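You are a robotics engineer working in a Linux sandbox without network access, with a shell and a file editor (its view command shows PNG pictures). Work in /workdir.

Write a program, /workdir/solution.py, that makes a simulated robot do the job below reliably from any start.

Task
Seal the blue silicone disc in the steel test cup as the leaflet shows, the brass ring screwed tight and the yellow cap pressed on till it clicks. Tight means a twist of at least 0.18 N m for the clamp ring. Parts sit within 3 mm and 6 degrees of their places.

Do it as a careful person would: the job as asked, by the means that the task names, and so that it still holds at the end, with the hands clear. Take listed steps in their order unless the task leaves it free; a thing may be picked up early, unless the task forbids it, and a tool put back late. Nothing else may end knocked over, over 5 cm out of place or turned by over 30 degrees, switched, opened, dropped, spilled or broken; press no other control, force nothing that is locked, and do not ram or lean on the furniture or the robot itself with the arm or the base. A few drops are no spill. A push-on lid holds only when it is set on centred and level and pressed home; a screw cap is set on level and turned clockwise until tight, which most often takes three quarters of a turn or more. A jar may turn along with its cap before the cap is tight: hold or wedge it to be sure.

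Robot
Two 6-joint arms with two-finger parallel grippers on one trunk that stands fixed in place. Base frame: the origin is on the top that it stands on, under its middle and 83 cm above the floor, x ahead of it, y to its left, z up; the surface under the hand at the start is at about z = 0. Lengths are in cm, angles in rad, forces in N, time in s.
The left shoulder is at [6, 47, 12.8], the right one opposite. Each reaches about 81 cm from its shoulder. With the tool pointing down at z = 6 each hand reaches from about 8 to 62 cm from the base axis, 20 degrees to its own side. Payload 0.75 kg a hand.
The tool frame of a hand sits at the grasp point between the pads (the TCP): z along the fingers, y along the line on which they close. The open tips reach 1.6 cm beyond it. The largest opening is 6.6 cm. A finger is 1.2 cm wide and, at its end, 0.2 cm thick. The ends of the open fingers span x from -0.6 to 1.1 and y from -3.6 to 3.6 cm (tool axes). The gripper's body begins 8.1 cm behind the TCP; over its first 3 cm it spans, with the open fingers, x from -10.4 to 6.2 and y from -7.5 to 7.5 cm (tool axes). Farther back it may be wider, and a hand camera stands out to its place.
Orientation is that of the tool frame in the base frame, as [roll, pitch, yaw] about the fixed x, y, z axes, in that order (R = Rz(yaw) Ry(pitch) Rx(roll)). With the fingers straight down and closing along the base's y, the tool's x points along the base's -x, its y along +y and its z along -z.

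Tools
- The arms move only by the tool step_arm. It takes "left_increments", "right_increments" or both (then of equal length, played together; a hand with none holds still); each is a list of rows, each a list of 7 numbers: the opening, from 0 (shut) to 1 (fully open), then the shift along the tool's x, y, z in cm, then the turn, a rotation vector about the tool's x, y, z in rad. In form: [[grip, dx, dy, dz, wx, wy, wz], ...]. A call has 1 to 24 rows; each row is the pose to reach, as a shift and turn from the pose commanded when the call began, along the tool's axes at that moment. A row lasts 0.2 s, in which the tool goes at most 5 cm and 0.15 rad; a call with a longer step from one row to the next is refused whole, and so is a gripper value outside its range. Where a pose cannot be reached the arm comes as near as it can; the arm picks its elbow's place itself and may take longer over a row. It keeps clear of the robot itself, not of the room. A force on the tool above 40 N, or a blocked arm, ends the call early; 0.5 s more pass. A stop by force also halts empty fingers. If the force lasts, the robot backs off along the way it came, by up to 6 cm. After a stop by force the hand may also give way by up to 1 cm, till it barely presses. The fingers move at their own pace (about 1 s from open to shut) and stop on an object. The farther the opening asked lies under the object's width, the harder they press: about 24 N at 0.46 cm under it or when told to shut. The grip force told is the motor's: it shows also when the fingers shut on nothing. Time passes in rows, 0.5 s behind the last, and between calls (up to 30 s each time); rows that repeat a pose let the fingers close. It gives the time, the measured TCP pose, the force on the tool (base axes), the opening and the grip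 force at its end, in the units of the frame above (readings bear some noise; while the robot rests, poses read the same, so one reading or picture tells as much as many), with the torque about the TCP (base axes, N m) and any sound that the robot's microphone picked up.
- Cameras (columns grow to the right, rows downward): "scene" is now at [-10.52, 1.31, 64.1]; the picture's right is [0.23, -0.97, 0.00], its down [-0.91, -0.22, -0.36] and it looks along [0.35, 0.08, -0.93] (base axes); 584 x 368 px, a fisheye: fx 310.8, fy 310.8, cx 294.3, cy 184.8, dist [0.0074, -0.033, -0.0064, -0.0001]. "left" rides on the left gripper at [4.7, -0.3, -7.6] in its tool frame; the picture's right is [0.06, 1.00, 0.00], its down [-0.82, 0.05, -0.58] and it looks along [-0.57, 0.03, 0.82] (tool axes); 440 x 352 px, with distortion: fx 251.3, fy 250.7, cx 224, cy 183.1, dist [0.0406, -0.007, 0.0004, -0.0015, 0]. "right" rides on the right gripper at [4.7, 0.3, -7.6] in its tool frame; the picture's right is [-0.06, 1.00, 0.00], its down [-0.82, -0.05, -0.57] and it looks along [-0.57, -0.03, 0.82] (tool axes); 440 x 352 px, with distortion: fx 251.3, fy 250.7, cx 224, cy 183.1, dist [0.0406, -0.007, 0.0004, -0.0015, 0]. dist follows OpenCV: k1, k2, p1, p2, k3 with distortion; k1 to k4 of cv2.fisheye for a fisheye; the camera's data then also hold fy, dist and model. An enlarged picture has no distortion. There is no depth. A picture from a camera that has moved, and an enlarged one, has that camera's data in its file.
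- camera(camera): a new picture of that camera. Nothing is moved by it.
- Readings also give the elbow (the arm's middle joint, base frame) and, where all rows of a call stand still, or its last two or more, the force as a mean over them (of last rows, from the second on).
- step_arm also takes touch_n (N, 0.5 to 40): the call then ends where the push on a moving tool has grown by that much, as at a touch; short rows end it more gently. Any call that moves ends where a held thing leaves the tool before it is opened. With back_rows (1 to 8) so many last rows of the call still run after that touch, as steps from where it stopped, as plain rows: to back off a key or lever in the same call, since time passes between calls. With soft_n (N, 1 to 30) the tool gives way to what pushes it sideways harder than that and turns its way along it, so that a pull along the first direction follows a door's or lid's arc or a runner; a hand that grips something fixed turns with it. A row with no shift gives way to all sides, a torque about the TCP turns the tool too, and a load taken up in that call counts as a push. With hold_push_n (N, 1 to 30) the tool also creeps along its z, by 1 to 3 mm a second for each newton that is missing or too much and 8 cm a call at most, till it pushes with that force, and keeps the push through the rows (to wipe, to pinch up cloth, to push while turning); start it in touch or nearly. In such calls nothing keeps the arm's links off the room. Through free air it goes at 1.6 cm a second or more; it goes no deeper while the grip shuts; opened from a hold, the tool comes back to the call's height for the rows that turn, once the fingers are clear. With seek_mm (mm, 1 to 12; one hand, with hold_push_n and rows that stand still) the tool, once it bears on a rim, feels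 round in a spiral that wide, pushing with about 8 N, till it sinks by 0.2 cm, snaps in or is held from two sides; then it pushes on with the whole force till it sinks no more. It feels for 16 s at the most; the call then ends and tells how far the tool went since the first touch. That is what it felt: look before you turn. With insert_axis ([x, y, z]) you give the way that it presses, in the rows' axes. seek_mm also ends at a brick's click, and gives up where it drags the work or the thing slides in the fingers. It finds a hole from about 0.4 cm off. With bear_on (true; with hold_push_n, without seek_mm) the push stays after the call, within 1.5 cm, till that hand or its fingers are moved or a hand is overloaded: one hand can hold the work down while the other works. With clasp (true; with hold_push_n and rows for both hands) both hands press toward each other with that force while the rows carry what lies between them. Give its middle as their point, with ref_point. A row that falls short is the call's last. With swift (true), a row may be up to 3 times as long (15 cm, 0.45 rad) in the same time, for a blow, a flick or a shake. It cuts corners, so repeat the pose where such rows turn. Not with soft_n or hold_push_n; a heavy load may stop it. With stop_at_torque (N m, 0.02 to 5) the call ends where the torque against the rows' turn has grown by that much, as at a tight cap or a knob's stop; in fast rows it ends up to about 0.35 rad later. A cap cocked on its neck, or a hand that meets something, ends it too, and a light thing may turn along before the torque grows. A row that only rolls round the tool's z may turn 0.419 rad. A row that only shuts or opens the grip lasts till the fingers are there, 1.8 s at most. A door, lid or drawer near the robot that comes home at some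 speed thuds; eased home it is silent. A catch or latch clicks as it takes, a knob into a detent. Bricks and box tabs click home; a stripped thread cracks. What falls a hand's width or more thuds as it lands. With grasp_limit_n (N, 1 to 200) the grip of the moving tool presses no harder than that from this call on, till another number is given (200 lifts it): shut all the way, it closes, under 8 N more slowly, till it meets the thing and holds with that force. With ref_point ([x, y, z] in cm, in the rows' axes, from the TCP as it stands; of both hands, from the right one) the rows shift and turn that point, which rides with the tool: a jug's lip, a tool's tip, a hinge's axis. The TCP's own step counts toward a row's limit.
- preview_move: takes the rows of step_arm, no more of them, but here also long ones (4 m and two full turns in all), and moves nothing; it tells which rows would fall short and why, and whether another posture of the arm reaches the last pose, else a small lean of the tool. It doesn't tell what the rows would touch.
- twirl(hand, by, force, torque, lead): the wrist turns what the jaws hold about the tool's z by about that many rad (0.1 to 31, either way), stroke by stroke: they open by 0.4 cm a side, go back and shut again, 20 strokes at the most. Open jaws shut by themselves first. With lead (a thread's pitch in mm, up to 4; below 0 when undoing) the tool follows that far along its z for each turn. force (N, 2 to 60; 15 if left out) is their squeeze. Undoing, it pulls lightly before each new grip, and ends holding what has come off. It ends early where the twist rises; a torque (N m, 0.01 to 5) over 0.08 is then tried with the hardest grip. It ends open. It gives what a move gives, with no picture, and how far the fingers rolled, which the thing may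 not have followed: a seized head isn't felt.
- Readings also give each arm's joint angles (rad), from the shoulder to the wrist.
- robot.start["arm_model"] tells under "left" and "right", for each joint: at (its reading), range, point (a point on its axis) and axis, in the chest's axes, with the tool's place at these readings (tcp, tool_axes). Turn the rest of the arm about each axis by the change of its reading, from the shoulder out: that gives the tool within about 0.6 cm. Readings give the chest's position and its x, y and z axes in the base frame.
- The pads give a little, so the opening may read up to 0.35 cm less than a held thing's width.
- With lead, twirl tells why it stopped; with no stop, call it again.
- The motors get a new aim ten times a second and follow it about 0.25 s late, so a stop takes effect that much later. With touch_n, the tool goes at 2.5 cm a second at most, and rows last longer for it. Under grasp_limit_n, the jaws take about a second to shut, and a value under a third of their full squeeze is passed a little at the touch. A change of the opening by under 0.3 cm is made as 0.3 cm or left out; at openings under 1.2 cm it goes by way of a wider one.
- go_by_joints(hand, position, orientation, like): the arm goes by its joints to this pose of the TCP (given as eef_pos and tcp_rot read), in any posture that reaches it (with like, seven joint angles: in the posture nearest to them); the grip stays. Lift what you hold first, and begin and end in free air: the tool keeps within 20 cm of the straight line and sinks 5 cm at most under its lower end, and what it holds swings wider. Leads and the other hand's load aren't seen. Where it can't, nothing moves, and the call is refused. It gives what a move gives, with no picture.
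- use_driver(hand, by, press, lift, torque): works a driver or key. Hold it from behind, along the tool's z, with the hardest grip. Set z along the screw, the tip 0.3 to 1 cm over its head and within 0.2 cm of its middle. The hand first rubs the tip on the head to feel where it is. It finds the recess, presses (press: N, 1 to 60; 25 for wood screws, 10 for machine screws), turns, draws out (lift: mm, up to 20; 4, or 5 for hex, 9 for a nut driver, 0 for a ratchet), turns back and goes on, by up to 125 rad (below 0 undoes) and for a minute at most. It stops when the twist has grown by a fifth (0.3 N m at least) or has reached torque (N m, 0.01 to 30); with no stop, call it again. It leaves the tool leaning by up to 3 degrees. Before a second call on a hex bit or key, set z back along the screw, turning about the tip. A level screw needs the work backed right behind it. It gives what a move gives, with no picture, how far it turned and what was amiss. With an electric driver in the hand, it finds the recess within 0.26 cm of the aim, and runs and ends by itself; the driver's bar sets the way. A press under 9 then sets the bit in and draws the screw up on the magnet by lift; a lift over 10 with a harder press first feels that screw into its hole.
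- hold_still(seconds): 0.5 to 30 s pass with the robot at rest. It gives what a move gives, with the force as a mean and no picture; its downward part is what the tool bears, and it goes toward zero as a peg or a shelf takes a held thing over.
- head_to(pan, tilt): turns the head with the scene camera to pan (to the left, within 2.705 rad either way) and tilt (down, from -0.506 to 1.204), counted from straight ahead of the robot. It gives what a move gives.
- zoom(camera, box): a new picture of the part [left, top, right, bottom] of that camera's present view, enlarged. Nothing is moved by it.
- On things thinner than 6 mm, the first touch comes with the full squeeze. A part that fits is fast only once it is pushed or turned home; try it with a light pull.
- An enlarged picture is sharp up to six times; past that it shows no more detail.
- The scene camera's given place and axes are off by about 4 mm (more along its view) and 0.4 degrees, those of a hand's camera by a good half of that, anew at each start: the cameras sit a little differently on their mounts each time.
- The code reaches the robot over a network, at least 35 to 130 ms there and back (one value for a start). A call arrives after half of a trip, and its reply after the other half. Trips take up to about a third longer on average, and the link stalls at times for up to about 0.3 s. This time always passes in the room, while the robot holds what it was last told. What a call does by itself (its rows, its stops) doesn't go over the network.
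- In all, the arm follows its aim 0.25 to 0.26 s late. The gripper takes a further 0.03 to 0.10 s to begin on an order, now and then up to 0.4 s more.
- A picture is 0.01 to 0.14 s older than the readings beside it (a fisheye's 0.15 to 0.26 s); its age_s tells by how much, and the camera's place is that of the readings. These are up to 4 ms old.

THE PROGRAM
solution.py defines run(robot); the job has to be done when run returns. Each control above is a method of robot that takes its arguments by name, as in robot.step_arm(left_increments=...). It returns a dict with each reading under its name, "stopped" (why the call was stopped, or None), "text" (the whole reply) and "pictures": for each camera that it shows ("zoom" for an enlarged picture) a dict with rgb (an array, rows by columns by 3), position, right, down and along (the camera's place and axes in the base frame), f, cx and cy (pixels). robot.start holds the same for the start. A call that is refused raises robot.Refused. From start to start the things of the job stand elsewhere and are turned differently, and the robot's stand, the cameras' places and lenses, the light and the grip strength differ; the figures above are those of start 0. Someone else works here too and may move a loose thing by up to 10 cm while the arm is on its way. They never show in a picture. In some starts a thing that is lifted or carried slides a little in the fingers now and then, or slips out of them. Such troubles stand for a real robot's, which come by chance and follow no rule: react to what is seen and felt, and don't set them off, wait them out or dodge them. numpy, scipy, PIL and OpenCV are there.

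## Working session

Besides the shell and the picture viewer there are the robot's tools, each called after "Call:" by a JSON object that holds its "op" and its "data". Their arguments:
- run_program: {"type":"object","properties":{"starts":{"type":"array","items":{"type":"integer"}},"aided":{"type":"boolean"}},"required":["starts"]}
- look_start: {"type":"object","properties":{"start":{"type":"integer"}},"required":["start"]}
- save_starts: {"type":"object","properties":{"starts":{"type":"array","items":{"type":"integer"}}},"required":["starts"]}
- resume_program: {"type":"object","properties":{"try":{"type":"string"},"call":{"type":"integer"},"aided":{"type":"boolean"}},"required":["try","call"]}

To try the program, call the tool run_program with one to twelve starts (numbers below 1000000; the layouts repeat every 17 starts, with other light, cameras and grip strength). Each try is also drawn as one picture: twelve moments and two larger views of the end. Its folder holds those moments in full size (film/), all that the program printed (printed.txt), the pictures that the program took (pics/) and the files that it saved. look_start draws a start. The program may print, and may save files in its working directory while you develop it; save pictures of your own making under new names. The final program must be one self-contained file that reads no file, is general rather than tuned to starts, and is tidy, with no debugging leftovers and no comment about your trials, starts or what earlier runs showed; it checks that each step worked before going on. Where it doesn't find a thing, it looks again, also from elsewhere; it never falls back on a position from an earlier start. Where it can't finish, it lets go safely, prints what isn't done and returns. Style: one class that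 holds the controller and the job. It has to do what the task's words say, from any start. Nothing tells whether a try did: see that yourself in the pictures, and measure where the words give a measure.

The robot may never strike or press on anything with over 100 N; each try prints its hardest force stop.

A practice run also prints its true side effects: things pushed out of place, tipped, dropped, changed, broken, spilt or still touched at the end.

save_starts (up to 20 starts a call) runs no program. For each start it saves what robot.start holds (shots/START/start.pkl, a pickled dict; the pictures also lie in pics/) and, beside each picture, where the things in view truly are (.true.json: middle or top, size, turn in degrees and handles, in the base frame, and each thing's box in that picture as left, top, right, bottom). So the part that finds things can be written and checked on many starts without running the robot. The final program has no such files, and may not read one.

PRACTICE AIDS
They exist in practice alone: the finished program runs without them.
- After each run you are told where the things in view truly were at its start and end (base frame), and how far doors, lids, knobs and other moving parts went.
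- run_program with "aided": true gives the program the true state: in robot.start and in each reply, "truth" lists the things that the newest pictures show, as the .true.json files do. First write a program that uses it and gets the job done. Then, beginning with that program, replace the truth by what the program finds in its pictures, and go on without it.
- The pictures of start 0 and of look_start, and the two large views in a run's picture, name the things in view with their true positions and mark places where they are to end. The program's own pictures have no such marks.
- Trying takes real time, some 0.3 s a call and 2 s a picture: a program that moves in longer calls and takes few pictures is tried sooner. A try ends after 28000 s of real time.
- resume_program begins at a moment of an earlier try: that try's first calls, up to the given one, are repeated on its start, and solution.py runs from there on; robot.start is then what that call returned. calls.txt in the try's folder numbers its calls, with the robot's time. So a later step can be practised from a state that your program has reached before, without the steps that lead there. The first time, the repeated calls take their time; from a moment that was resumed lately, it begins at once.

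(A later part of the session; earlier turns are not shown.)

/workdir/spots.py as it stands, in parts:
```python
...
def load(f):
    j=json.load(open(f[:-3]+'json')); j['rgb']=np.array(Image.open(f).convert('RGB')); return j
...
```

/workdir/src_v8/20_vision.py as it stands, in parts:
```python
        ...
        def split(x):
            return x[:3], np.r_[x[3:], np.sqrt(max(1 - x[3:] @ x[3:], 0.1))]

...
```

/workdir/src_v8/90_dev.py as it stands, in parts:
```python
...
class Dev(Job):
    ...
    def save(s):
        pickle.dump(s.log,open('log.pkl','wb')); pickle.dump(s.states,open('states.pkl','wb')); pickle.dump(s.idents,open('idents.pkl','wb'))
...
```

View /workdir/m.png

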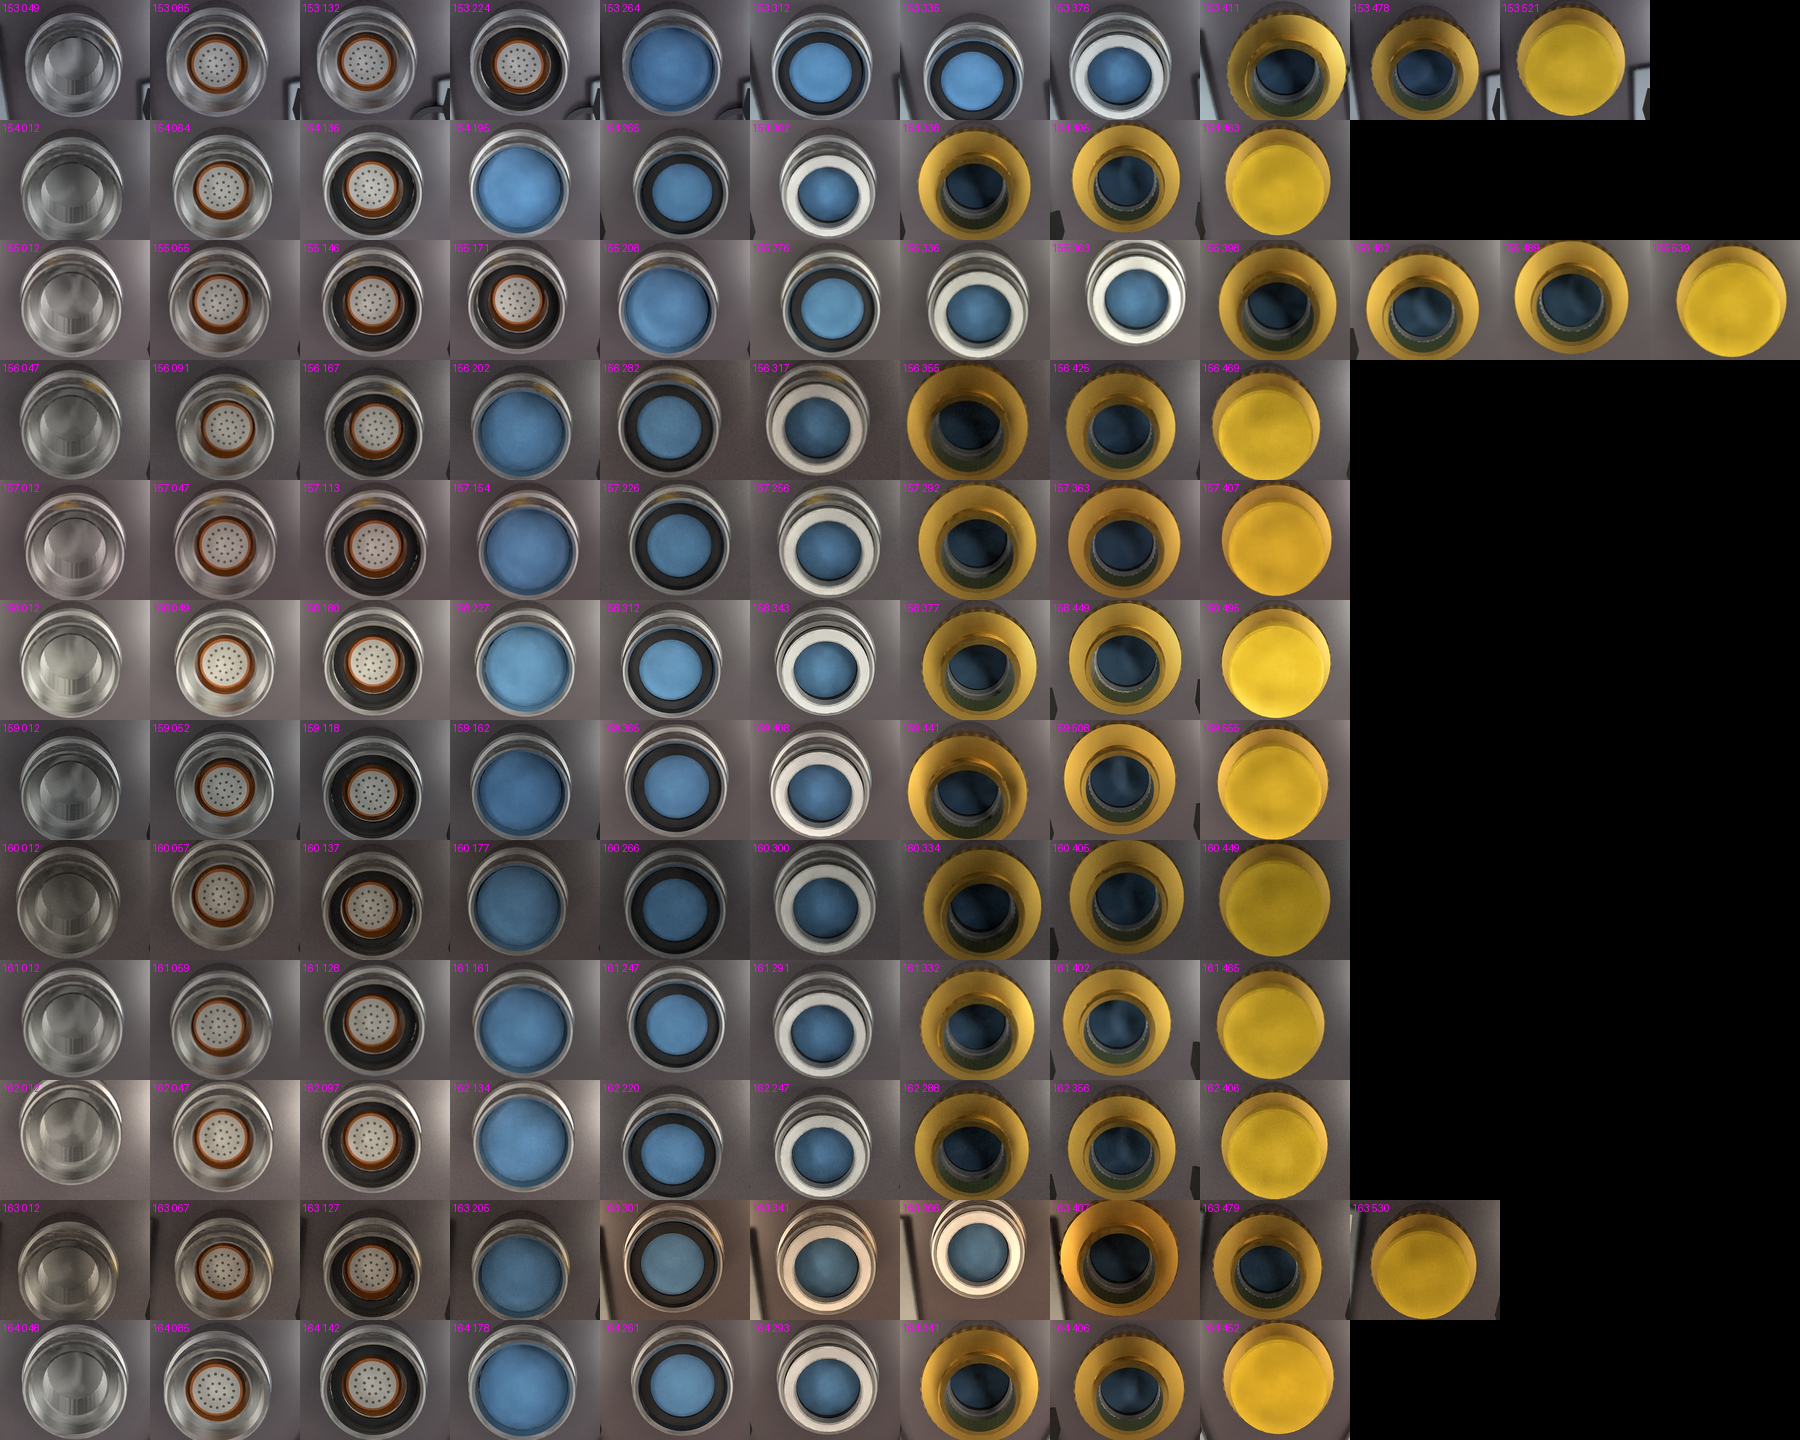

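```bash
cd /workdir; cat > events.py <<'E'
"""events.py RUNNO: the last hand pictures before each later survey"""
import sys,glob,json,os,numpy as np
from PIL import Image,ImageDraw
rows=[]
for d in sorted(glob.glob(f'runs/{sys.argv[1]}_start*')):
    F=sorted(glob.glob(d+'/pics/*.json'),key=lambda f:int(f.split('/')[-1].split('_')[0])); hand=[]; first=True
    for f in F:
        if f.endswith('zoom.json') and json.load(open(f))['position'][2]<25: hand.append(f)
        if f.endswith('scene.json') and hand:
            if int(f.split('/')[-1][:3])>45 or len(hand)<5: rows.append((d[-3:],hand[-4:]))
            hand=[]
w,h=176,141; C=2
m=Image.new('RGB',(C*(4*w+20),-(-len(rows)//C)*h)); D=ImageDraw.Draw(m)
for k,(n,fs) in enumerate(rows):
    for x,f in enumerate(fs):
        X,Y=(k%C)*(4*w+20)+x*w,(k//C)*h
        m.paste(Image.open(f[:-4]+'png').convert('RGB').resize((w,h),Image.LANCZOS),(X,Y)); D.text((X+2,Y+2),n+' '+f.split('/')[-1][:3],fill=(255,0,255))
m.save('m.png')
E
python3 events.py 091
```

```text
(no output)
```

View /workdir/m.png

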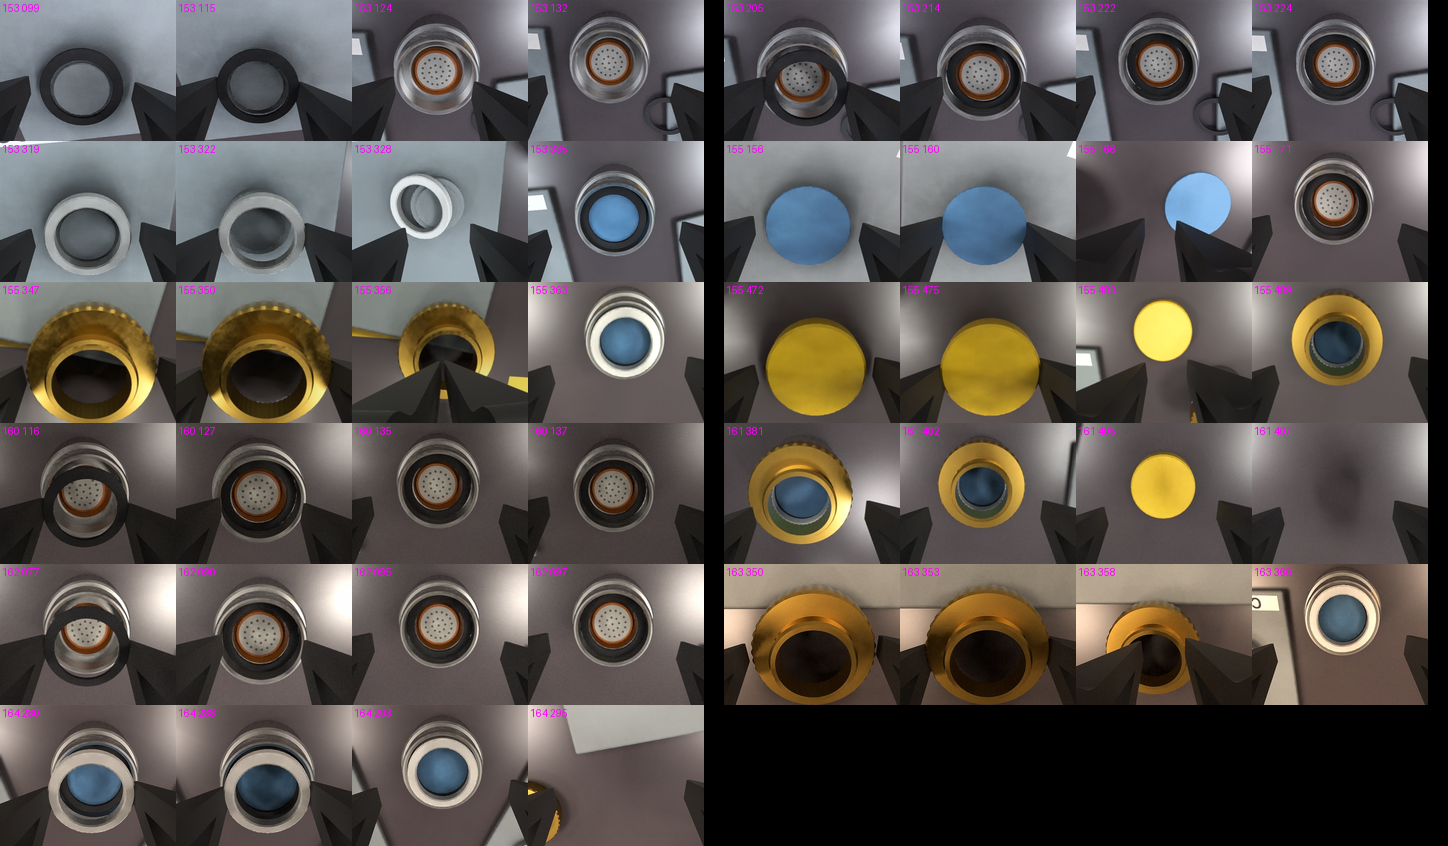

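```bash
cd /workdir
cmp solution.py final_v8.py && echo same
```

```text
same
```

Call:
{"op": "run_program", "data": {"starts": [165,166,167,168,169,170,171,172,173,174,175,176]}}

```text
start 165: the program ran to its end; ended at 870 s after 568 calls; force stops 0; side effects: none; picture: runs/092_start165/film.png
truly, at the start (base frame, cm): test cup middle [26.6, -2.7, 2.2], turned -9.0 degrees; desiccant capsule middle [30.9, 19.7, 1.8], turned -89.0 degrees; flat gasket middle [23.4, 19.7, 1.7], turned -89.0 degrees; silicone disc middle [23.4, 11.7, 1.7], turned -89.0 degrees; flat gasket middle [30.9, 11.7, 1.7], turned -89.0 degrees; slip ring middle [18.1, -16.6, 2.0], turned -106.0 degrees; clamp ring middle [27.9, -27.3, 1.8], turned -119.0 degrees; dust cap middle [18.7, -3.8, 0.6], turned -39.0 degrees; parts board middle [26.4, 15.7, 0.9], turned -89.0 degrees; parts board middle [19.9, -21.3, 0.9], turned -106.0 degrees; table sign middle [54.0, 28.0, 5.5], turned -174.0 degrees; sealed pad case middle [32.2, -42.5, 1.6], turned -86.0 degrees; sealed button tin middle [23.5, -42.5, 1.7], turned -97.0 degrees; parts board middle [27.0, -42.5, 0.4], turned -90.0 degrees; leaflet middle [70.4, -1.5, 13.3], turned -92.0 degrees; wiring chart middle [65.0, 42.7, 17.6], turned 180.0 degrees
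truly, at the end (base frame, cm): test cup middle [26.6, -2.9, 2.2], turned -21.0 degrees; desiccant capsule middle [26.6, -3.0, 2.0], turned -106.0 degrees; flat gasket middle [26.7, -3.0, 3.4], turned -102.0 degrees; clamp ring middle [26.6, -2.9, 4.6], turned -116.0 degrees; dust cap middle [26.6, -2.9, 5.6], turned -38.0 degrees; sealed button tin middle [23.5, -42.5, 1.7], turned -97.0 degrees; parts board middle [27.0, -42.5, 0.4], turned -90.0 degrees; sealed pad case middle [32.2, -42.5, 1.6], turned -86.0 degrees; parts board middle [19.9, -21.3, 0.9], turned -106.0 degrees; parts board middle [26.6, 16.1, 0.9], turned -89.0 degrees; rubber strip middle [35.0, 60.0, 1.9], turned 180.0 degrees; parts board middle [35.0, 60.5, 0.8], turned 180.0 degrees; table sign middle [54.0, 28.0, 5.5], turned -174.0 degrees
truly, parts that move: sixth island drawer slides from 0 (shut) to 360 (open) mm: 0 at the start, 0 to 0 on the way, 0 at the end

start 166: the program ran to its end; ended at 744 s after 537 calls; force stops 0; side effects: none; picture: runs/092_start166/film.png
truly, at the start (base frame, cm): test cup middle [20.8, 0.0, 2.2], turned 59.0 degrees; desiccant capsule middle [31.0, 20.4, 1.8], turned -94.0 degrees; flat gasket middle [23.5, 21.0, 1.7], turned -94.0 degrees; silicone disc middle [23.0, 13.0, 1.7], turned -94.0 degrees; flat gasket middle [30.4, 12.4, 1.7], turned -94.0 degrees; slip ring middle [23.5, -14.0, 2.0], turned -95.0 degrees; clamp ring middle [28.9, -32.0, 1.2], turned -61.0 degrees; dust cap middle [9.1, -29.7, 0.6], turned -138.0 degrees; parts board middle [26.1, -18.3, 0.9], turned -95.0 degrees; parts board middle [26.2, 16.7, 0.9], turned -94.0 degrees; table sign middle [54.0, 28.0, 5.5], turned -174.0 degrees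; sealed pad case middle [32.2, -42.5, 1.6], turned -86.0 degrees; sealed button tin middle [23.5, -42.5, 1.7], turned -97.0 degrees; parts board middle [27.0, -42.5, 0.4], turned -90.0 degrees; leaflet middle [70.4, -8.0, 13.3], turned -103.0 degrees
truly, at the end (base frame, cm): test cup middle [20.7, -0.1, 2.2], turned 39.0 degrees; desiccant capsule middle [20.7, -0.1, 2.0], turned -115.0 degrees; flat gasket middle [20.7, -0.1, 3.4], turned -126.0 degrees; clamp ring middle [20.7, -0.1, 4.6], turned -88.0 degrees; dust cap middle [20.7, -0.1, 5.6], turned -168.0 degrees; sealed button tin middle [23.5, -42.5, 1.7], turned -97.0 degrees; parts board middle [27.0, -42.5, 0.4], turned -90.0 degrees; sealed pad case middle [32.2, -42.5, 1.6], turned -86.0 degrees; parts board middle [26.1, -18.3, 0.9], turned -95.0 degrees; parts board middle [26.2, 17.0, 0.9], turned -93.0 degrees; rubber strip middle [35.0, 60.0, 1.9], turned 180.0 degrees; parts board middle [35.0, 60.5, 0.8], turned 180.0 degrees; table sign middle [54.0, 28.0, 5.5], turned -174.0 degrees
truly, parts that move: sixth island drawer slides from 0 (shut) to 360 (open) mm: 0 at the start, 0 to 0 on the way, 0 at the end

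start 167: the program ran to its end; ended at 711 s after 467 calls; force stops 0; side effects: none; picture: runs/092_start167/film.png
truly, at the start (base frame, cm): test cup middle [9.0, 6.2, 2.2], turned 96.0 degrees; desiccant capsule middle [27.3, 28.1, 1.8], turned -76.0 degrees; flat gasket middle [20.0, 26.2, 1.7], turned -76.0 degrees; silicone disc middle [22.0, 18.5, 1.7], turned -76.0 degrees; flat gasket middle [29.2, 20.3, 1.7], turned -76.0 degrees; slip ring middle [18.8, -15.4, 2.0], turned -79.0 degrees; clamp ring middle [32.4, -19.9, 1.8], turned 57.0 degrees; dust cap middle [21.8, -4.4, 0.6], turned -175.0 degrees; parts board middle [22.5, -18.7, 0.9], turned -79.0 degrees; parts board middle [23.9, 23.1, 0.9], turned -76.0 degrees; table sign middle [54.0, 28.0, 5.5], turned -174.0 degrees; wiring chart middle [65.0, 42.7, 17.6], turned 180.0 degrees; rubber strip middle [35.0, 60.0, 1.9], turned 180.0 degrees; parts board middle [35.0, 60.5, 0.8], turned 180.0 degrees; strip fixture middle [54.0, 58.8, 3.7], turned 180.0 degrees
truly, at the end (base frame, cm): test cup middle [29.4, 0.4, 2.2], turned -65.0 degrees; desiccant capsule middle [29.4, 0.2, 2.0], turned 119.0 degrees; flat gasket middle [29.5, 0.4, 3.4], turned 111.0 degrees; clamp ring middle [29.4, 0.4, 4.6], turned -131.0 degrees; dust cap middle [29.4, 0.4, 5.6], turned -175.0 degrees; sealed button tin middle [23.5, -42.5, 1.7], turned -97.0 degrees; parts board middle [27.0, -42.5, 0.4], turned -90.0 degrees; sealed pad case middle [32.2, -42.5, 1.6], turned -86.0 degrees; parts board middle [23.8, 23.2, 0.9], turned -76.0 degrees; parts board middle [22.5, -18.7, 0.9], turned -79.0 degrees; rubber strip middle [35.0, 60.0, 1.9], turned 180.0 degrees; parts board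 middle [35.0, 60.5, 0.8], turned 180.0 degrees; table sign middle [54.0, 28.0, 5.5], turned -174.0 degrees

start 168: the program ran to its end; ended at 656 s after 423 calls; force stops 0; side effects: none; picture: runs/092_start168/film.png
truly, at the start (base frame, cm): test cup middle [14.2, 6.0, 2.2], turned -95.0 degrees; desiccant capsule middle [29.1, 24.7, 1.8], turned -95.0 degrees; flat gasket middle [21.6, 25.3, 1.7], turned -95.0 degrees; silicone disc middle [20.9, 17.4, 1.7], turned -95.0 degrees; flat gasket middle [28.3, 16.7, 1.7], turned -95.0 degrees; slip ring middle [19.4, -14.6, 2.0], turned -84.0 degrees; clamp ring middle [39.8, -26.2, 1.2], turned 115.0 degrees; dust cap middle [8.4, -22.5, 0.6], turned 176.0 degrees; parts board middle [22.8, -18.3, 0.9], turned -84.0 degrees; parts board middle [24.2, 21.1, 0.9], turned -95.0 degrees; table sign middle [54.0, 28.0, 5.5], turned -174.0 degrees; leaflet middle [68.3, -11.6, 13.3], turned -94.0 degrees; sealed pad case middle [32.2, -42.5, 1.6], turned -86.0 degrees; parts board middle [27.0, -42.5, 0.4], turned -90.0 degrees; sealed button tin middle [23.5, -42.5, 1.7], turned -97.0 degrees; wiring chart middle [65.0, 42.7, 17.6], turned 180.0 degrees
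truly, at the end (base frame, cm): test cup middle [17.9, -0.2, 2.2], turned 75.0 degrees; desiccant capsule middle [17.9, -0.2, 2.0], turned 76.0 degrees; flat gasket middle [17.9, -0.1, 3.4], turned 82.0 degrees; clamp ring middle [17.9, -0.2, 4.6], turned -76.0 degrees; dust cap middle [17.9, -0.2, 5.6], turned 178.0 degrees; sealed button tin middle [23.5, -42.5, 1.7], turned -97.0 degrees; parts board middle [27.0, -42.5, 0.4], turned -90.0 degrees; sealed pad case middle [32.2, -42.5, 1.6], turned -86.0 degrees; parts board middle [24.2, 20.9, 0.9], turned -96.0 degrees; parts board middle [22.8, -18.3, 0.9], turned -84.0 degrees; rubber strip middle [35.0, 60.0, 1.9], turned 180.0 degrees; parts board middle [35.0, 60.5, 0.8], turned 180.0 degrees; table sign middle [54.0, 28.0, 5.5], turned -174.0 degrees
truly, parts that move: sixth island drawer slides from 0 (shut) to 360 (open) mm: 0 at the start, 0 to 0 on the way, 0 at the end

start 169: the program ran to its end; ended at 683 s after 444 calls; force stops 0; side effects: none; picture: runs/092_start169/film.png
truly, at the start (base frame, cm): test cup middle [25.5, -4.1, 2.2], turned -111.0 degrees; desiccant capsule middle [29.1, 22.8, 1.8], turned -104.0 degrees; flat gasket middle [21.8, 24.6, 1.7], turned -104.0 degrees; silicone disc middle [19.8, 16.9, 1.7], turned -104.0 degrees; flat gasket middle [27.1, 15.0, 1.7], turned -104.0 degrees; slip ring middle [23.9, -15.6, 2.0], turned -101.0 degrees; clamp ring middle [40.7, -24.4, 1.2], turned -131.0 degrees; dust cap middle [15.0, 0.8, 0.6], turned -89.0 degrees; parts board middle [26.1, -20.1, 0.9], turned -101.0 degrees; parts board middle [23.7, 20.0, 0.9], turned -104.0 degrees; table sign middle [54.0, 28.0, 5.5], turned -174.0 degrees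; sealed pad case middle [32.2, -42.5, 1.6], turned -86.0 degrees; sealed button tin middle [23.5, -42.5, 1.7], turned -97.0 degrees; parts board middle [27.0, -42.5, 0.4], turned -90.0 degrees; leaflet middle [68.5, -3.6, 13.3], turned -98.0 degrees; wiring chart middle [65.0, 42.7, 17.6], turned 180.0 degrees
truly, at the end (base frame, cm): test cup middle [24.8, -4.1, 2.2], turned 74.0 degrees; desiccant capsule middle [24.9, -4.0, 2.0], turned 69.0 degrees; flat gasket middle [24.9, -4.0, 3.4], turned 82.0 degrees; clamp ring middle [24.8, -4.1, 4.6], turned 48.0 degrees; dust cap middle [24.8, -4.1, 5.6], turned -88.0 degrees; sealed button tin middle [23.5, -42.5, 1.7], turned -97.0 degrees; parts board middle [27.0, -42.5, 0.4], turned -90.0 degrees; sealed pad case middle [32.2, -42.5, 1.6], turned -86.0 degrees; parts board middle [26.1, -20.1, 0.9], turned -101.0 degrees; parts board middle [23.7, 20.1, 0.9], turned -105.0 degrees; rubber strip middle [35.0, 60.0, 1.9], turned 180.0 degrees; parts board middle [35.0, 60.5, 0.8], turned 180.0 degrees; table sign middle [54.0, 28.0, 5.5], turned -174.0 degrees
truly, parts that move: sixth island drawer slides from 0 (shut) to 360 (open) mm: 0 at the start, 0 to 0 on the way, 0 at the end

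start 170: the program ran to its end; ended at 710 s after 449 calls; force stops 0; side effects: none; picture: runs/092_start170/film.png
truly, at the start (base frame, cm): test cup middle [2.5, -23.5, 2.2], turned -140.0 degrees; desiccant capsule middle [29.5, 14.4, 1.8], turned -78.0 degrees; flat gasket middle [22.2, 12.9, 1.7], turned -78.0 degrees; silicone disc middle [23.8, 5.1, 1.7], turned -78.0 degrees; flat gasket middle [31.1, 6.6, 1.7], turned -78.0 degrees; slip ring middle [21.6, -14.4, 2.0], turned -89.0 degrees; clamp ring middle [38.6, -27.2, 1.2], turned -127.0 degrees; dust cap middle [11.1, 6.5, 0.6], turned -108.0 degrees; sealed pad case middle [32.2, -42.5, 1.6], turned -86.0 degrees; sealed button tin middle [23.5, -42.5, 1.7], turned -97.0 degrees; parts board middle [27.0, -42.5, 0.4], turned -90.0 degrees; rubber strip middle [35.0, 60.0, 1.9], turned 180.0 degrees; parts board middle [35.0, 60.5, 0.8], turned 180.0 degrees; strip fixture middle [54.0, 58.8, 3.7], turned 180.0 degrees; wiring chart middle [65.0, 42.7, 17.6], turned 180.0 degrees; table sign middle [54.0, 28.0, 5.5], turned -174.0 degrees
truly, at the end (base frame, cm): test cup middle [18.9, -5.6, 2.2], turned -147.0 degrees; clamp ring middle [18.9, -5.6, 4.6], turned -150.0 degrees; dust cap middle [18.9, -5.6, 5.6], turned -104.0 degrees; sealed button tin middle [23.5, -42.5, 1.7], turned -97.0 degrees; parts board middle [27.0, -42.5, 0.4], turned -90.0 degrees; sealed pad case middle [32.2, -42.5, 1.6], turned -86.0 degrees; parts board middle [24.6, -18.3, 0.9], turned -89.0 degrees; parts board middle [26.0, 10.1, 0.9], turned -77.0 degrees; rubber strip middle [35.0, 60.0, 1.9], turned 180.0 degrees; parts board middle [35.0, 60.5, 0.8], turned 180.0 degrees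; table sign middle [54.0, 28.0, 5.5], turned -174.0 degrees
truly, parts that move: sixth island drawer slides from 0 (shut) to 360 (open) mm: 0 at the start, 0 to 0 on the way, 0 at the end

start 171: the program ran to its end; ended at 697 s after 467 calls; force stops 0; side effects: none; picture: runs/092_start171/film.png
truly, at the start (base frame, cm): test cup middle [22.9, -5.2, 2.2], turned -177.0 degrees; desiccant capsule middle [30.1, 24.3, 1.8], turned -97.0 degrees; flat gasket middle [22.6, 25.2, 1.7], turned -97.0 degrees; silicone disc middle [21.6, 17.3, 1.7], turned -97.0 degrees; flat gasket middle [29.1, 16.4, 1.7], turned -97.0 degrees; slip ring middle [21.5, -15.6, 2.0], turned -97.0 degrees; clamp ring middle [27.8, -20.3, 2.0], turned -98.0 degrees; dust cap middle [14.8, -29.0, 1.0], turned -149.0 degrees; parts board middle [25.1, 20.9, 0.9], turned -97.0 degrees; table sign middle [54.0, 28.0, 5.5], turned -174.0 degrees; parts board middle [24.0, -19.9, 0.9], turned -97.0 degrees; wiring chart middle [65.0, 42.7, 17.6], turned 180.0 degrees; sealed button tin middle [23.5, -42.5, 1.7], turned -97.0 degrees; sealed pad case middle [32.2, -42.5, 1.6], turned -86.0 degrees; parts board middle [27.0, -42.5, 0.4], turned -90.0 degrees; rubber strip middle [35.0, 60.0, 1.9], turned 180.0 degrees
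truly, at the end (base frame, cm): test cup middle [30.6, -3.7, 2.2], turned 124.0 degrees; desiccant capsule middle [30.7, -3.6, 2.0], turned -158.0 degrees; flat gasket middle [30.6, -3.7, 3.4], turned -161.0 degrees; clamp ring middle [30.6, -3.7, 4.6], turned -178.0 degrees; dust cap middle [30.6, -3.7, 5.6], turned 151.0 degrees; sealed button tin middle [23.5, -42.5, 1.7], turned -97.0 degrees; parts board middle [27.0, -42.5, 0.4], turned -90.0 degrees; sealed pad case middle [32.2, -42.5, 1.6], turned -86.0 degrees; parts board middle [25.2, 21.2, 0.9], turned -96.0 degrees; parts board middle [24.0, -20.0, 0.9], turned -97.0 degrees; rubber strip middle [35.0, 60.0, 1.9], turned 180.0 degrees; parts board middle [35.0, 60.5, 0.8], turned 180.0 degrees; table sign middle [54.0, 28.0, 5.5], turned -174.0 degrees
truly, parts that move: sixth island drawer slides from 0 (shut) to 360 (open) mm: 0 at the start, 0 to 0 on the way, 0 at the end

start 172: the program ran to its end; ended at 548 s after 364 calls; force stops 0; side effects: none; picture: runs/092_start172/film.png
truly, at the start (base frame, cm): test cup middle [22.3, -0.8, 2.2], turned -104.0 degrees; desiccant capsule middle [31.2, 24.9, 1.8], turned -103.0 degrees; flat gasket middle [23.9, 26.6, 1.7], turned -103.0 degrees; silicone disc middle [22.1, 18.8, 1.7], turned -103.0 degrees; flat gasket middle [29.4, 17.1, 1.7], turned -103.0 degrees; slip ring middle [20.5, -16.6, 2.0], turned -98.0 degrees; clamp ring middle [27.7, -30.7, 1.8], turned 91.0 degrees; dust cap middle [8.0, -9.7, 0.6], turned -115.0 degrees; parts board middle [25.9, 22.0, 0.9], turned -103.0 degrees; parts board middle [22.9, -21.0, 0.9], turned -98.0 degrees; table sign middle [54.0, 28.0, 5.5], turned -174.0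 degrees; sealed button tin middle [23.5, -42.5, 1.7], turned -97.0 degrees; sealed pad case middle [32.2, -42.5, 1.6], turned -86.0 degrees; parts board middle [27.0, -42.5, 0.4], turned -90.0 degrees
truly, at the end (base frame, cm): test cup middle [22.0, -1.1, 2.2], turned -143.0 degrees; desiccant capsule middle [22.0, -1.0, 2.0], turned -141.0 degrees; flat gasket middle [21.9, -1.1, 3.8], turned -143.0 degrees; flat gasket middle [22.0, -1.0, 3.4], turned -142.0 degrees; clamp ring middle [22.0, -1.1, 4.6], turned 127.0 degrees; dust cap middle [22.0, -1.1, 5.6], turned -114.0 degrees; sealed button tin middle [23.5, -42.5, 1.7], turned -97.0 degrees; parts board middle [27.0, -42.5, 0.4], turned -90.0 degrees; sealed pad case middle [32.2, -42.5, 1.6], turned -86.0 degrees; parts board middle [25.9, 22.0, 0.9], turned -103.0 degrees; parts board middle [22.9, -21.0, 0.9], turned -98.0 degrees; rubber strip middle [35.0, 60.0, 1.9], turned 180.0 degrees; parts board middle [35.0, 60.5, 0.8], turned 180.0 degrees; table sign middle [54.0, 28.0, 5.5], turned -174.0 degrees
truly, parts that move: sixth island drawer slides from 0 (shut) to 360 (open) mm: 0 at the start, 0 to 0 on the way, 0 at the end

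start 173: the program ran to its end; ended at 711 s after 471 calls; force stops 0; side effects: none; picture: runs/092_start173/film.png
truly, at the start (base frame, cm): test cup middle [11.7, 12.3, 2.2], turned -98.0 degrees; desiccant capsule middle [30.0, 17.7, 1.8], turned -88.0 degrees; flat gasket middle [22.5, 17.5, 1.7], turned -88.0 degrees; silicone disc middle [22.7, 9.5, 1.7], turned -88.0 degrees; flat gasket middle [30.2, 9.7, 1.7], turned -88.0 degrees; slip ring middle [18.0, -15.9, 2.0], turned -100.0 degrees; clamp ring middle [29.6, -29.9, 1.6], turned 29.0 degrees; dust cap middle [10.3, 2.2, 0.6], turned -56.0 degrees; table sign middle [54.0, 28.0, 5.5], turned -174.0 degrees; parts board middle [25.6, 13.6, 0.9], turned -88.0 degrees; parts board middle [20.2, -20.4, 0.9], turned -100.0 degrees; wiring chart middle [65.3, 42.9, 17.6], turned 180.0 degrees; rubber strip middle [35.0, 60.0, 1.9], turned 180.0 degrees; parts board middle [35.0, 60.5, 0.8], turned 180.0 degrees; strip fixture middle [54.0, 58.8, 3.7], turned 180.0 degrees; leaflet middle [71.8, -11.6, 13.3], turned -104.0 degrees
truly, at the end (base frame, cm): test cup middle [19.4, -2.9, 2.2], turned -120.0 degrees; clamp ring middle [19.4, -2.9, 4.6], turned 11.0 degrees; dust cap middle [19.4, -2.9, 5.6], turned -25.0 degrees; sealed button tin middle [23.5, -42.5, 1.7], turned -97.0 degrees; parts board middle [27.0, -42.5, 0.4], turned -90.0 degrees; sealed pad case middle [32.2, -42.5, 1.6], turned -86.0 degrees; parts board middle [20.2, -20.4, 0.9], turned -100.0 degrees; parts board middle [25.6, 13.6, 0.9], turned -88.0 degrees; rubber strip middle [35.0, 60.0, 1.9], turned 180.0 degrees; parts board middle [35.0, 60.5, 0.8], turned 180.0 degrees; table sign middle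 [54.0, 28.0, 5.5], turned -174.0 degrees
truly, parts that move: sixth island drawer slides from 0 (shut) to 360 (open) mm: 0 at the start, 0 to 0 on the way, 0 at the end

start 174: the program ran to its end; ended at 572 s after 358 calls; force stops 0; side effects: none; picture: runs/092_start174/film.png
truly, at the start (base frame, cm): test cup middle [24.9, 4.6, 2.2], turned -5.0 degrees; desiccant capsule middle [28.3, 28.8, 1.8], turned -68.0 degrees; flat gasket middle [21.4, 26.1, 1.7], turned -68.0 degrees; silicone disc middle [24.3, 18.6, 1.7], turned -68.0 degrees; flat gasket middle [31.3, 21.4, 1.7], turned -68.0 degrees; slip ring middle [14.8, -14.3, 2.0], turned -99.0 degrees; clamp ring middle [39.9, -28.8, 1.2], turned 58.0 degrees; dust cap middle [15.0, 2.3, 0.6], turned 91.0 degrees; parts board middle [17.2, -18.7, 0.9], turned -99.0 degrees; parts board middle [25.6, 23.5, 0.9], turned -68.0 degrees; leaflet middle [67.1, -8.5, 13.3], turned -104.0 degrees; sealed pad case middle [32.2, -42.5, 1.6], turned -86.0 degrees; table sign middle [54.0, 28.0, 5.5], turned -174.0 degrees; parts board middle [27.0, -42.5, 0.4], turned -90.0 degrees; sealed button tin middle [23.5, -42.5, 1.7], turned -97.0 degrees
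truly, at the end (base frame, cm): test cup middle [24.5, 4.1, 2.2], turned -32.0 degrees; desiccant capsule middle [24.4, 4.1, 2.0], turned -104.0 degrees; flat gasket middle [24.5, 4.1, 3.8], turned -98.0 degrees; silicone disc middle [24.5, 4.1, 3.6], turned -95.0 degrees; flat gasket middle [24.6, 4.1, 3.4], turned -96.0 degrees; clamp ring middle [24.5, 4.1, 4.6], turned 9.0 degrees; dust cap middle [24.5, 4.1, 5.6], turned 97.0 degrees; sealed button tin middle [23.5, -42.5, 1.7], turned -97.0 degrees; parts board middle [27.0, -42.5, 0.4], turned -90.0 degrees; sealed pad case middle [32.2, -42.5, 1.6], turned -86.0 degrees; parts board middle [25.6, 23.5, 0.9], turned -68.0 degrees; parts board middle [17.2, -18.7, 0.9], turned -99.0 degrees; rubber strip middle [35.0, 60.0, 1.9], turned 180.0 degrees; parts board middle [35.0, 60.5, 0.8], turned 180.0 degrees; table sign middle [54.0, 28.0, 5.5], turned -174.0 degrees
truly, parts that move: sixth island drawer slides from 0 (shut) to 360 (open) mm: 0 at the start, 0 to 0 on the way, 0 at the end

start 175: the program ran to its end; ended at 596 s after 387 calls; force stops 0; side effects: none; picture: runs/092_start175/film.png
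truly, at the start (base frame, cm): test cup middle [17.4, 2.8, 2.2], turned -23.0 degrees; desiccant capsule middle [28.4, 25.8, 1.8], turned -78.0 degrees; flat gasket middle [21.1, 24.3, 1.7], turned -78.0 degrees; silicone disc middle [22.8, 16.4, 1.7], turned -78.0 degrees; flat gasket middle [30.1, 18.0, 1.7], turned -78.0 degrees; slip ring middle [22.8, -13.9, 2.0], turned -123.0 degrees; clamp ring middle [29.5, -29.3, 1.6], turned 22.0 degrees; dust cap middle [13.7, -24.9, 1.1], turned 28.0 degrees; parts board middle [24.9, 21.0, 0.9], turned -78.0 degrees; parts board middle [23.1, -18.9, 0.9], turned -123.0 degrees; table sign middle [54.0, 28.0, 5.5], turned -174.0 degrees; sealed pad case middle [32.2, -42.5, 1.6], turned -86.0 degrees; sealed button tin middle [23.5, -42.5, 1.7], turned -97.0 degrees; parts board middle [27.0, -42.5, 0.4], turned -90.0 degrees; wiring chart middle [65.0, 42.7, 17.6], turned 180.0 degrees
truly, at the end (base frame, cm): test cup middle [16.4, 3.4, 2.2], turned 145.0 degrees; desiccant capsule middle [16.3, 3.4, 2.0], turned 86.0 degrees; flat gasket middle [16.4, 3.5, 3.4], turned 90.0 degrees; clamp ring middle [16.4, 3.4, 4.6], turned 153.0 degrees; dust cap middle [16.4, 3.4, 5.6], turned -30.0 degrees; sealed button tin middle [23.5, -42.5, 1.7], turned -97.0 degrees; parts board middle [27.0, -42.5, 0.4], turned -90.0 degrees; sealed pad case middle [32.2, -42.5, 1.6], turned -86.0 degrees; parts board middle [24.9, 21.1, 0.9], turned -78.0 degrees; parts board middle [23.1, -18.9, 0.9], turned -123.0 degrees; rubber strip middle [35.0, 60.0, 1.9], turned 180.0 degrees; parts board middle [35.0, 60.5, 0.8], turned 180.0 degrees; table sign middle [54.0, 28.0, 5.5], turned -174.0 degrees
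truly, parts that move: sixth island drawer slides from 0 (shut) to 360 (open) mm: 0 at the start, 0 to 0 on the way, 0 at the end

start 176: the program ran to its end; ended at 719 s after 470 calls; force stops 0; side effects: none; picture: runs/092_start176/film.png
truly, at the start (base frame, cm): test cup middle [21.6, -0.3, 2.2], turned 150.0 degrees; desiccant capsule middle [30.0, 21.3, 1.8], turned -77.0 degrees; flat gasket middle [22.7, 19.6, 1.7], turned -77.0 degrees; silicone disc middle [24.5, 11.9, 1.7], turned -77.0 degrees; flat gasket middle [31.8, 13.6, 1.7], turned -77.0 degrees; slip ring middle [16.7, -14.3, 2.0], turned -90.0 degrees; clamp ring middle [33.3, -25.2, 1.2], turned -86.0 degrees; dust cap middle [13.5, -26.2, 1.4], turned -4.0 degrees; parts board middle [26.5, 16.4, 0.9], turned -77.0 degrees; table sign middle [54.0, 28.0, 5.5], turned -174.0 degrees; parts board middle [19.7, -18.3, 0.9], turned -90.0 degrees; wiring chart middle [65.6, 42.4, 17.6], turned -179.0 degrees; sealed pad case middle [32.2, -42.5, 1.6], turned -86.0 degrees; sealed button tin middle [23.5, -42.5, 1.7], turned -97.0 degrees; parts board middle [27.0, -42.5, 0.4], turned -90.0 degrees; rubber strip middle [35.0, 60.0, 1.9], turned 180.0 degrees
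truly, at the end (base frame, cm): test cup middle [21.4, -0.7, 2.2], turned 130.0 degrees; desiccant capsule middle [21.4, -0.7, 2.0], turned -95.0 degrees; flat gasket middle [21.4, -0.7, 3.4], turned -99.0 degrees; clamp ring middle [21.4, -0.7, 4.6], turned -112.0 degrees; dust cap middle [21.4, -0.7, 5.6], turned -3.0 degrees; sealed button tin middle [23.5, -42.5, 1.7], turned -97.0 degrees; parts board middle [27.0, -42.5, 0.4], turned -90.0 degrees; sealed pad case middle [32.2, -42.5, 1.6], turned -86.0 degrees; parts board middle [19.7, -18.3, 0.9], turned -90.0 degrees; parts board middle [26.4, 16.6, 0.9], turned -75.0 degrees; rubber strip middle [35.0, 60.0, 1.9], turned 180.0 degrees; parts board middle [35.0, 60.5, 0.8], turned 180.0 degrees; table sign middle [54.0, 28.0, 5.5], turned -174.0 degrees
truly, parts that move: sixth island drawer slides from 0 (shut) to 360 (open) mm: 0 at the start, 0 to 0 on the way, 0 at the end
```

```bash
cd /workdir
cmp solution.py final_v8.py && echo same; cmp solution.py runs/092_start176/solution.py && echo tested; python3 layers.py 092; cp m.png layers092.png; python3 events.py 092; cp m.png events092.png; grep -nE "open\(|pickle|truth|import " solution.py
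```

```text
same
tested
165 visits 10 surveys at [3, 187] ''
166 visits 9 surveys at [3] ''
167 visits 9 surveys at [3, 33] ''
168 visits 10 surveys at [3, 31, 244] ''
169 visits 10 surveys at [3, 127] ''
170 visits 10 surveys at [3, 34, 252] ''
171 visits 9 surveys at [3, 11] ''
172 visits 9 surveys at [3, 321] ''
173 visits 11 surveys at [3, 33, 41, 71, 314] ''
174 visits 9 surveys at [3] ''
175 visits 9 surveys at [3, 241] ''
176 visits 9 surveys at [3, 186, 272] ''
1:from types import SimpleNamespace
3:import cv2
4:import numpy as np
5:from scipy.optimize import least_squares
6:from scipy.spatial.transform import Rotation
```

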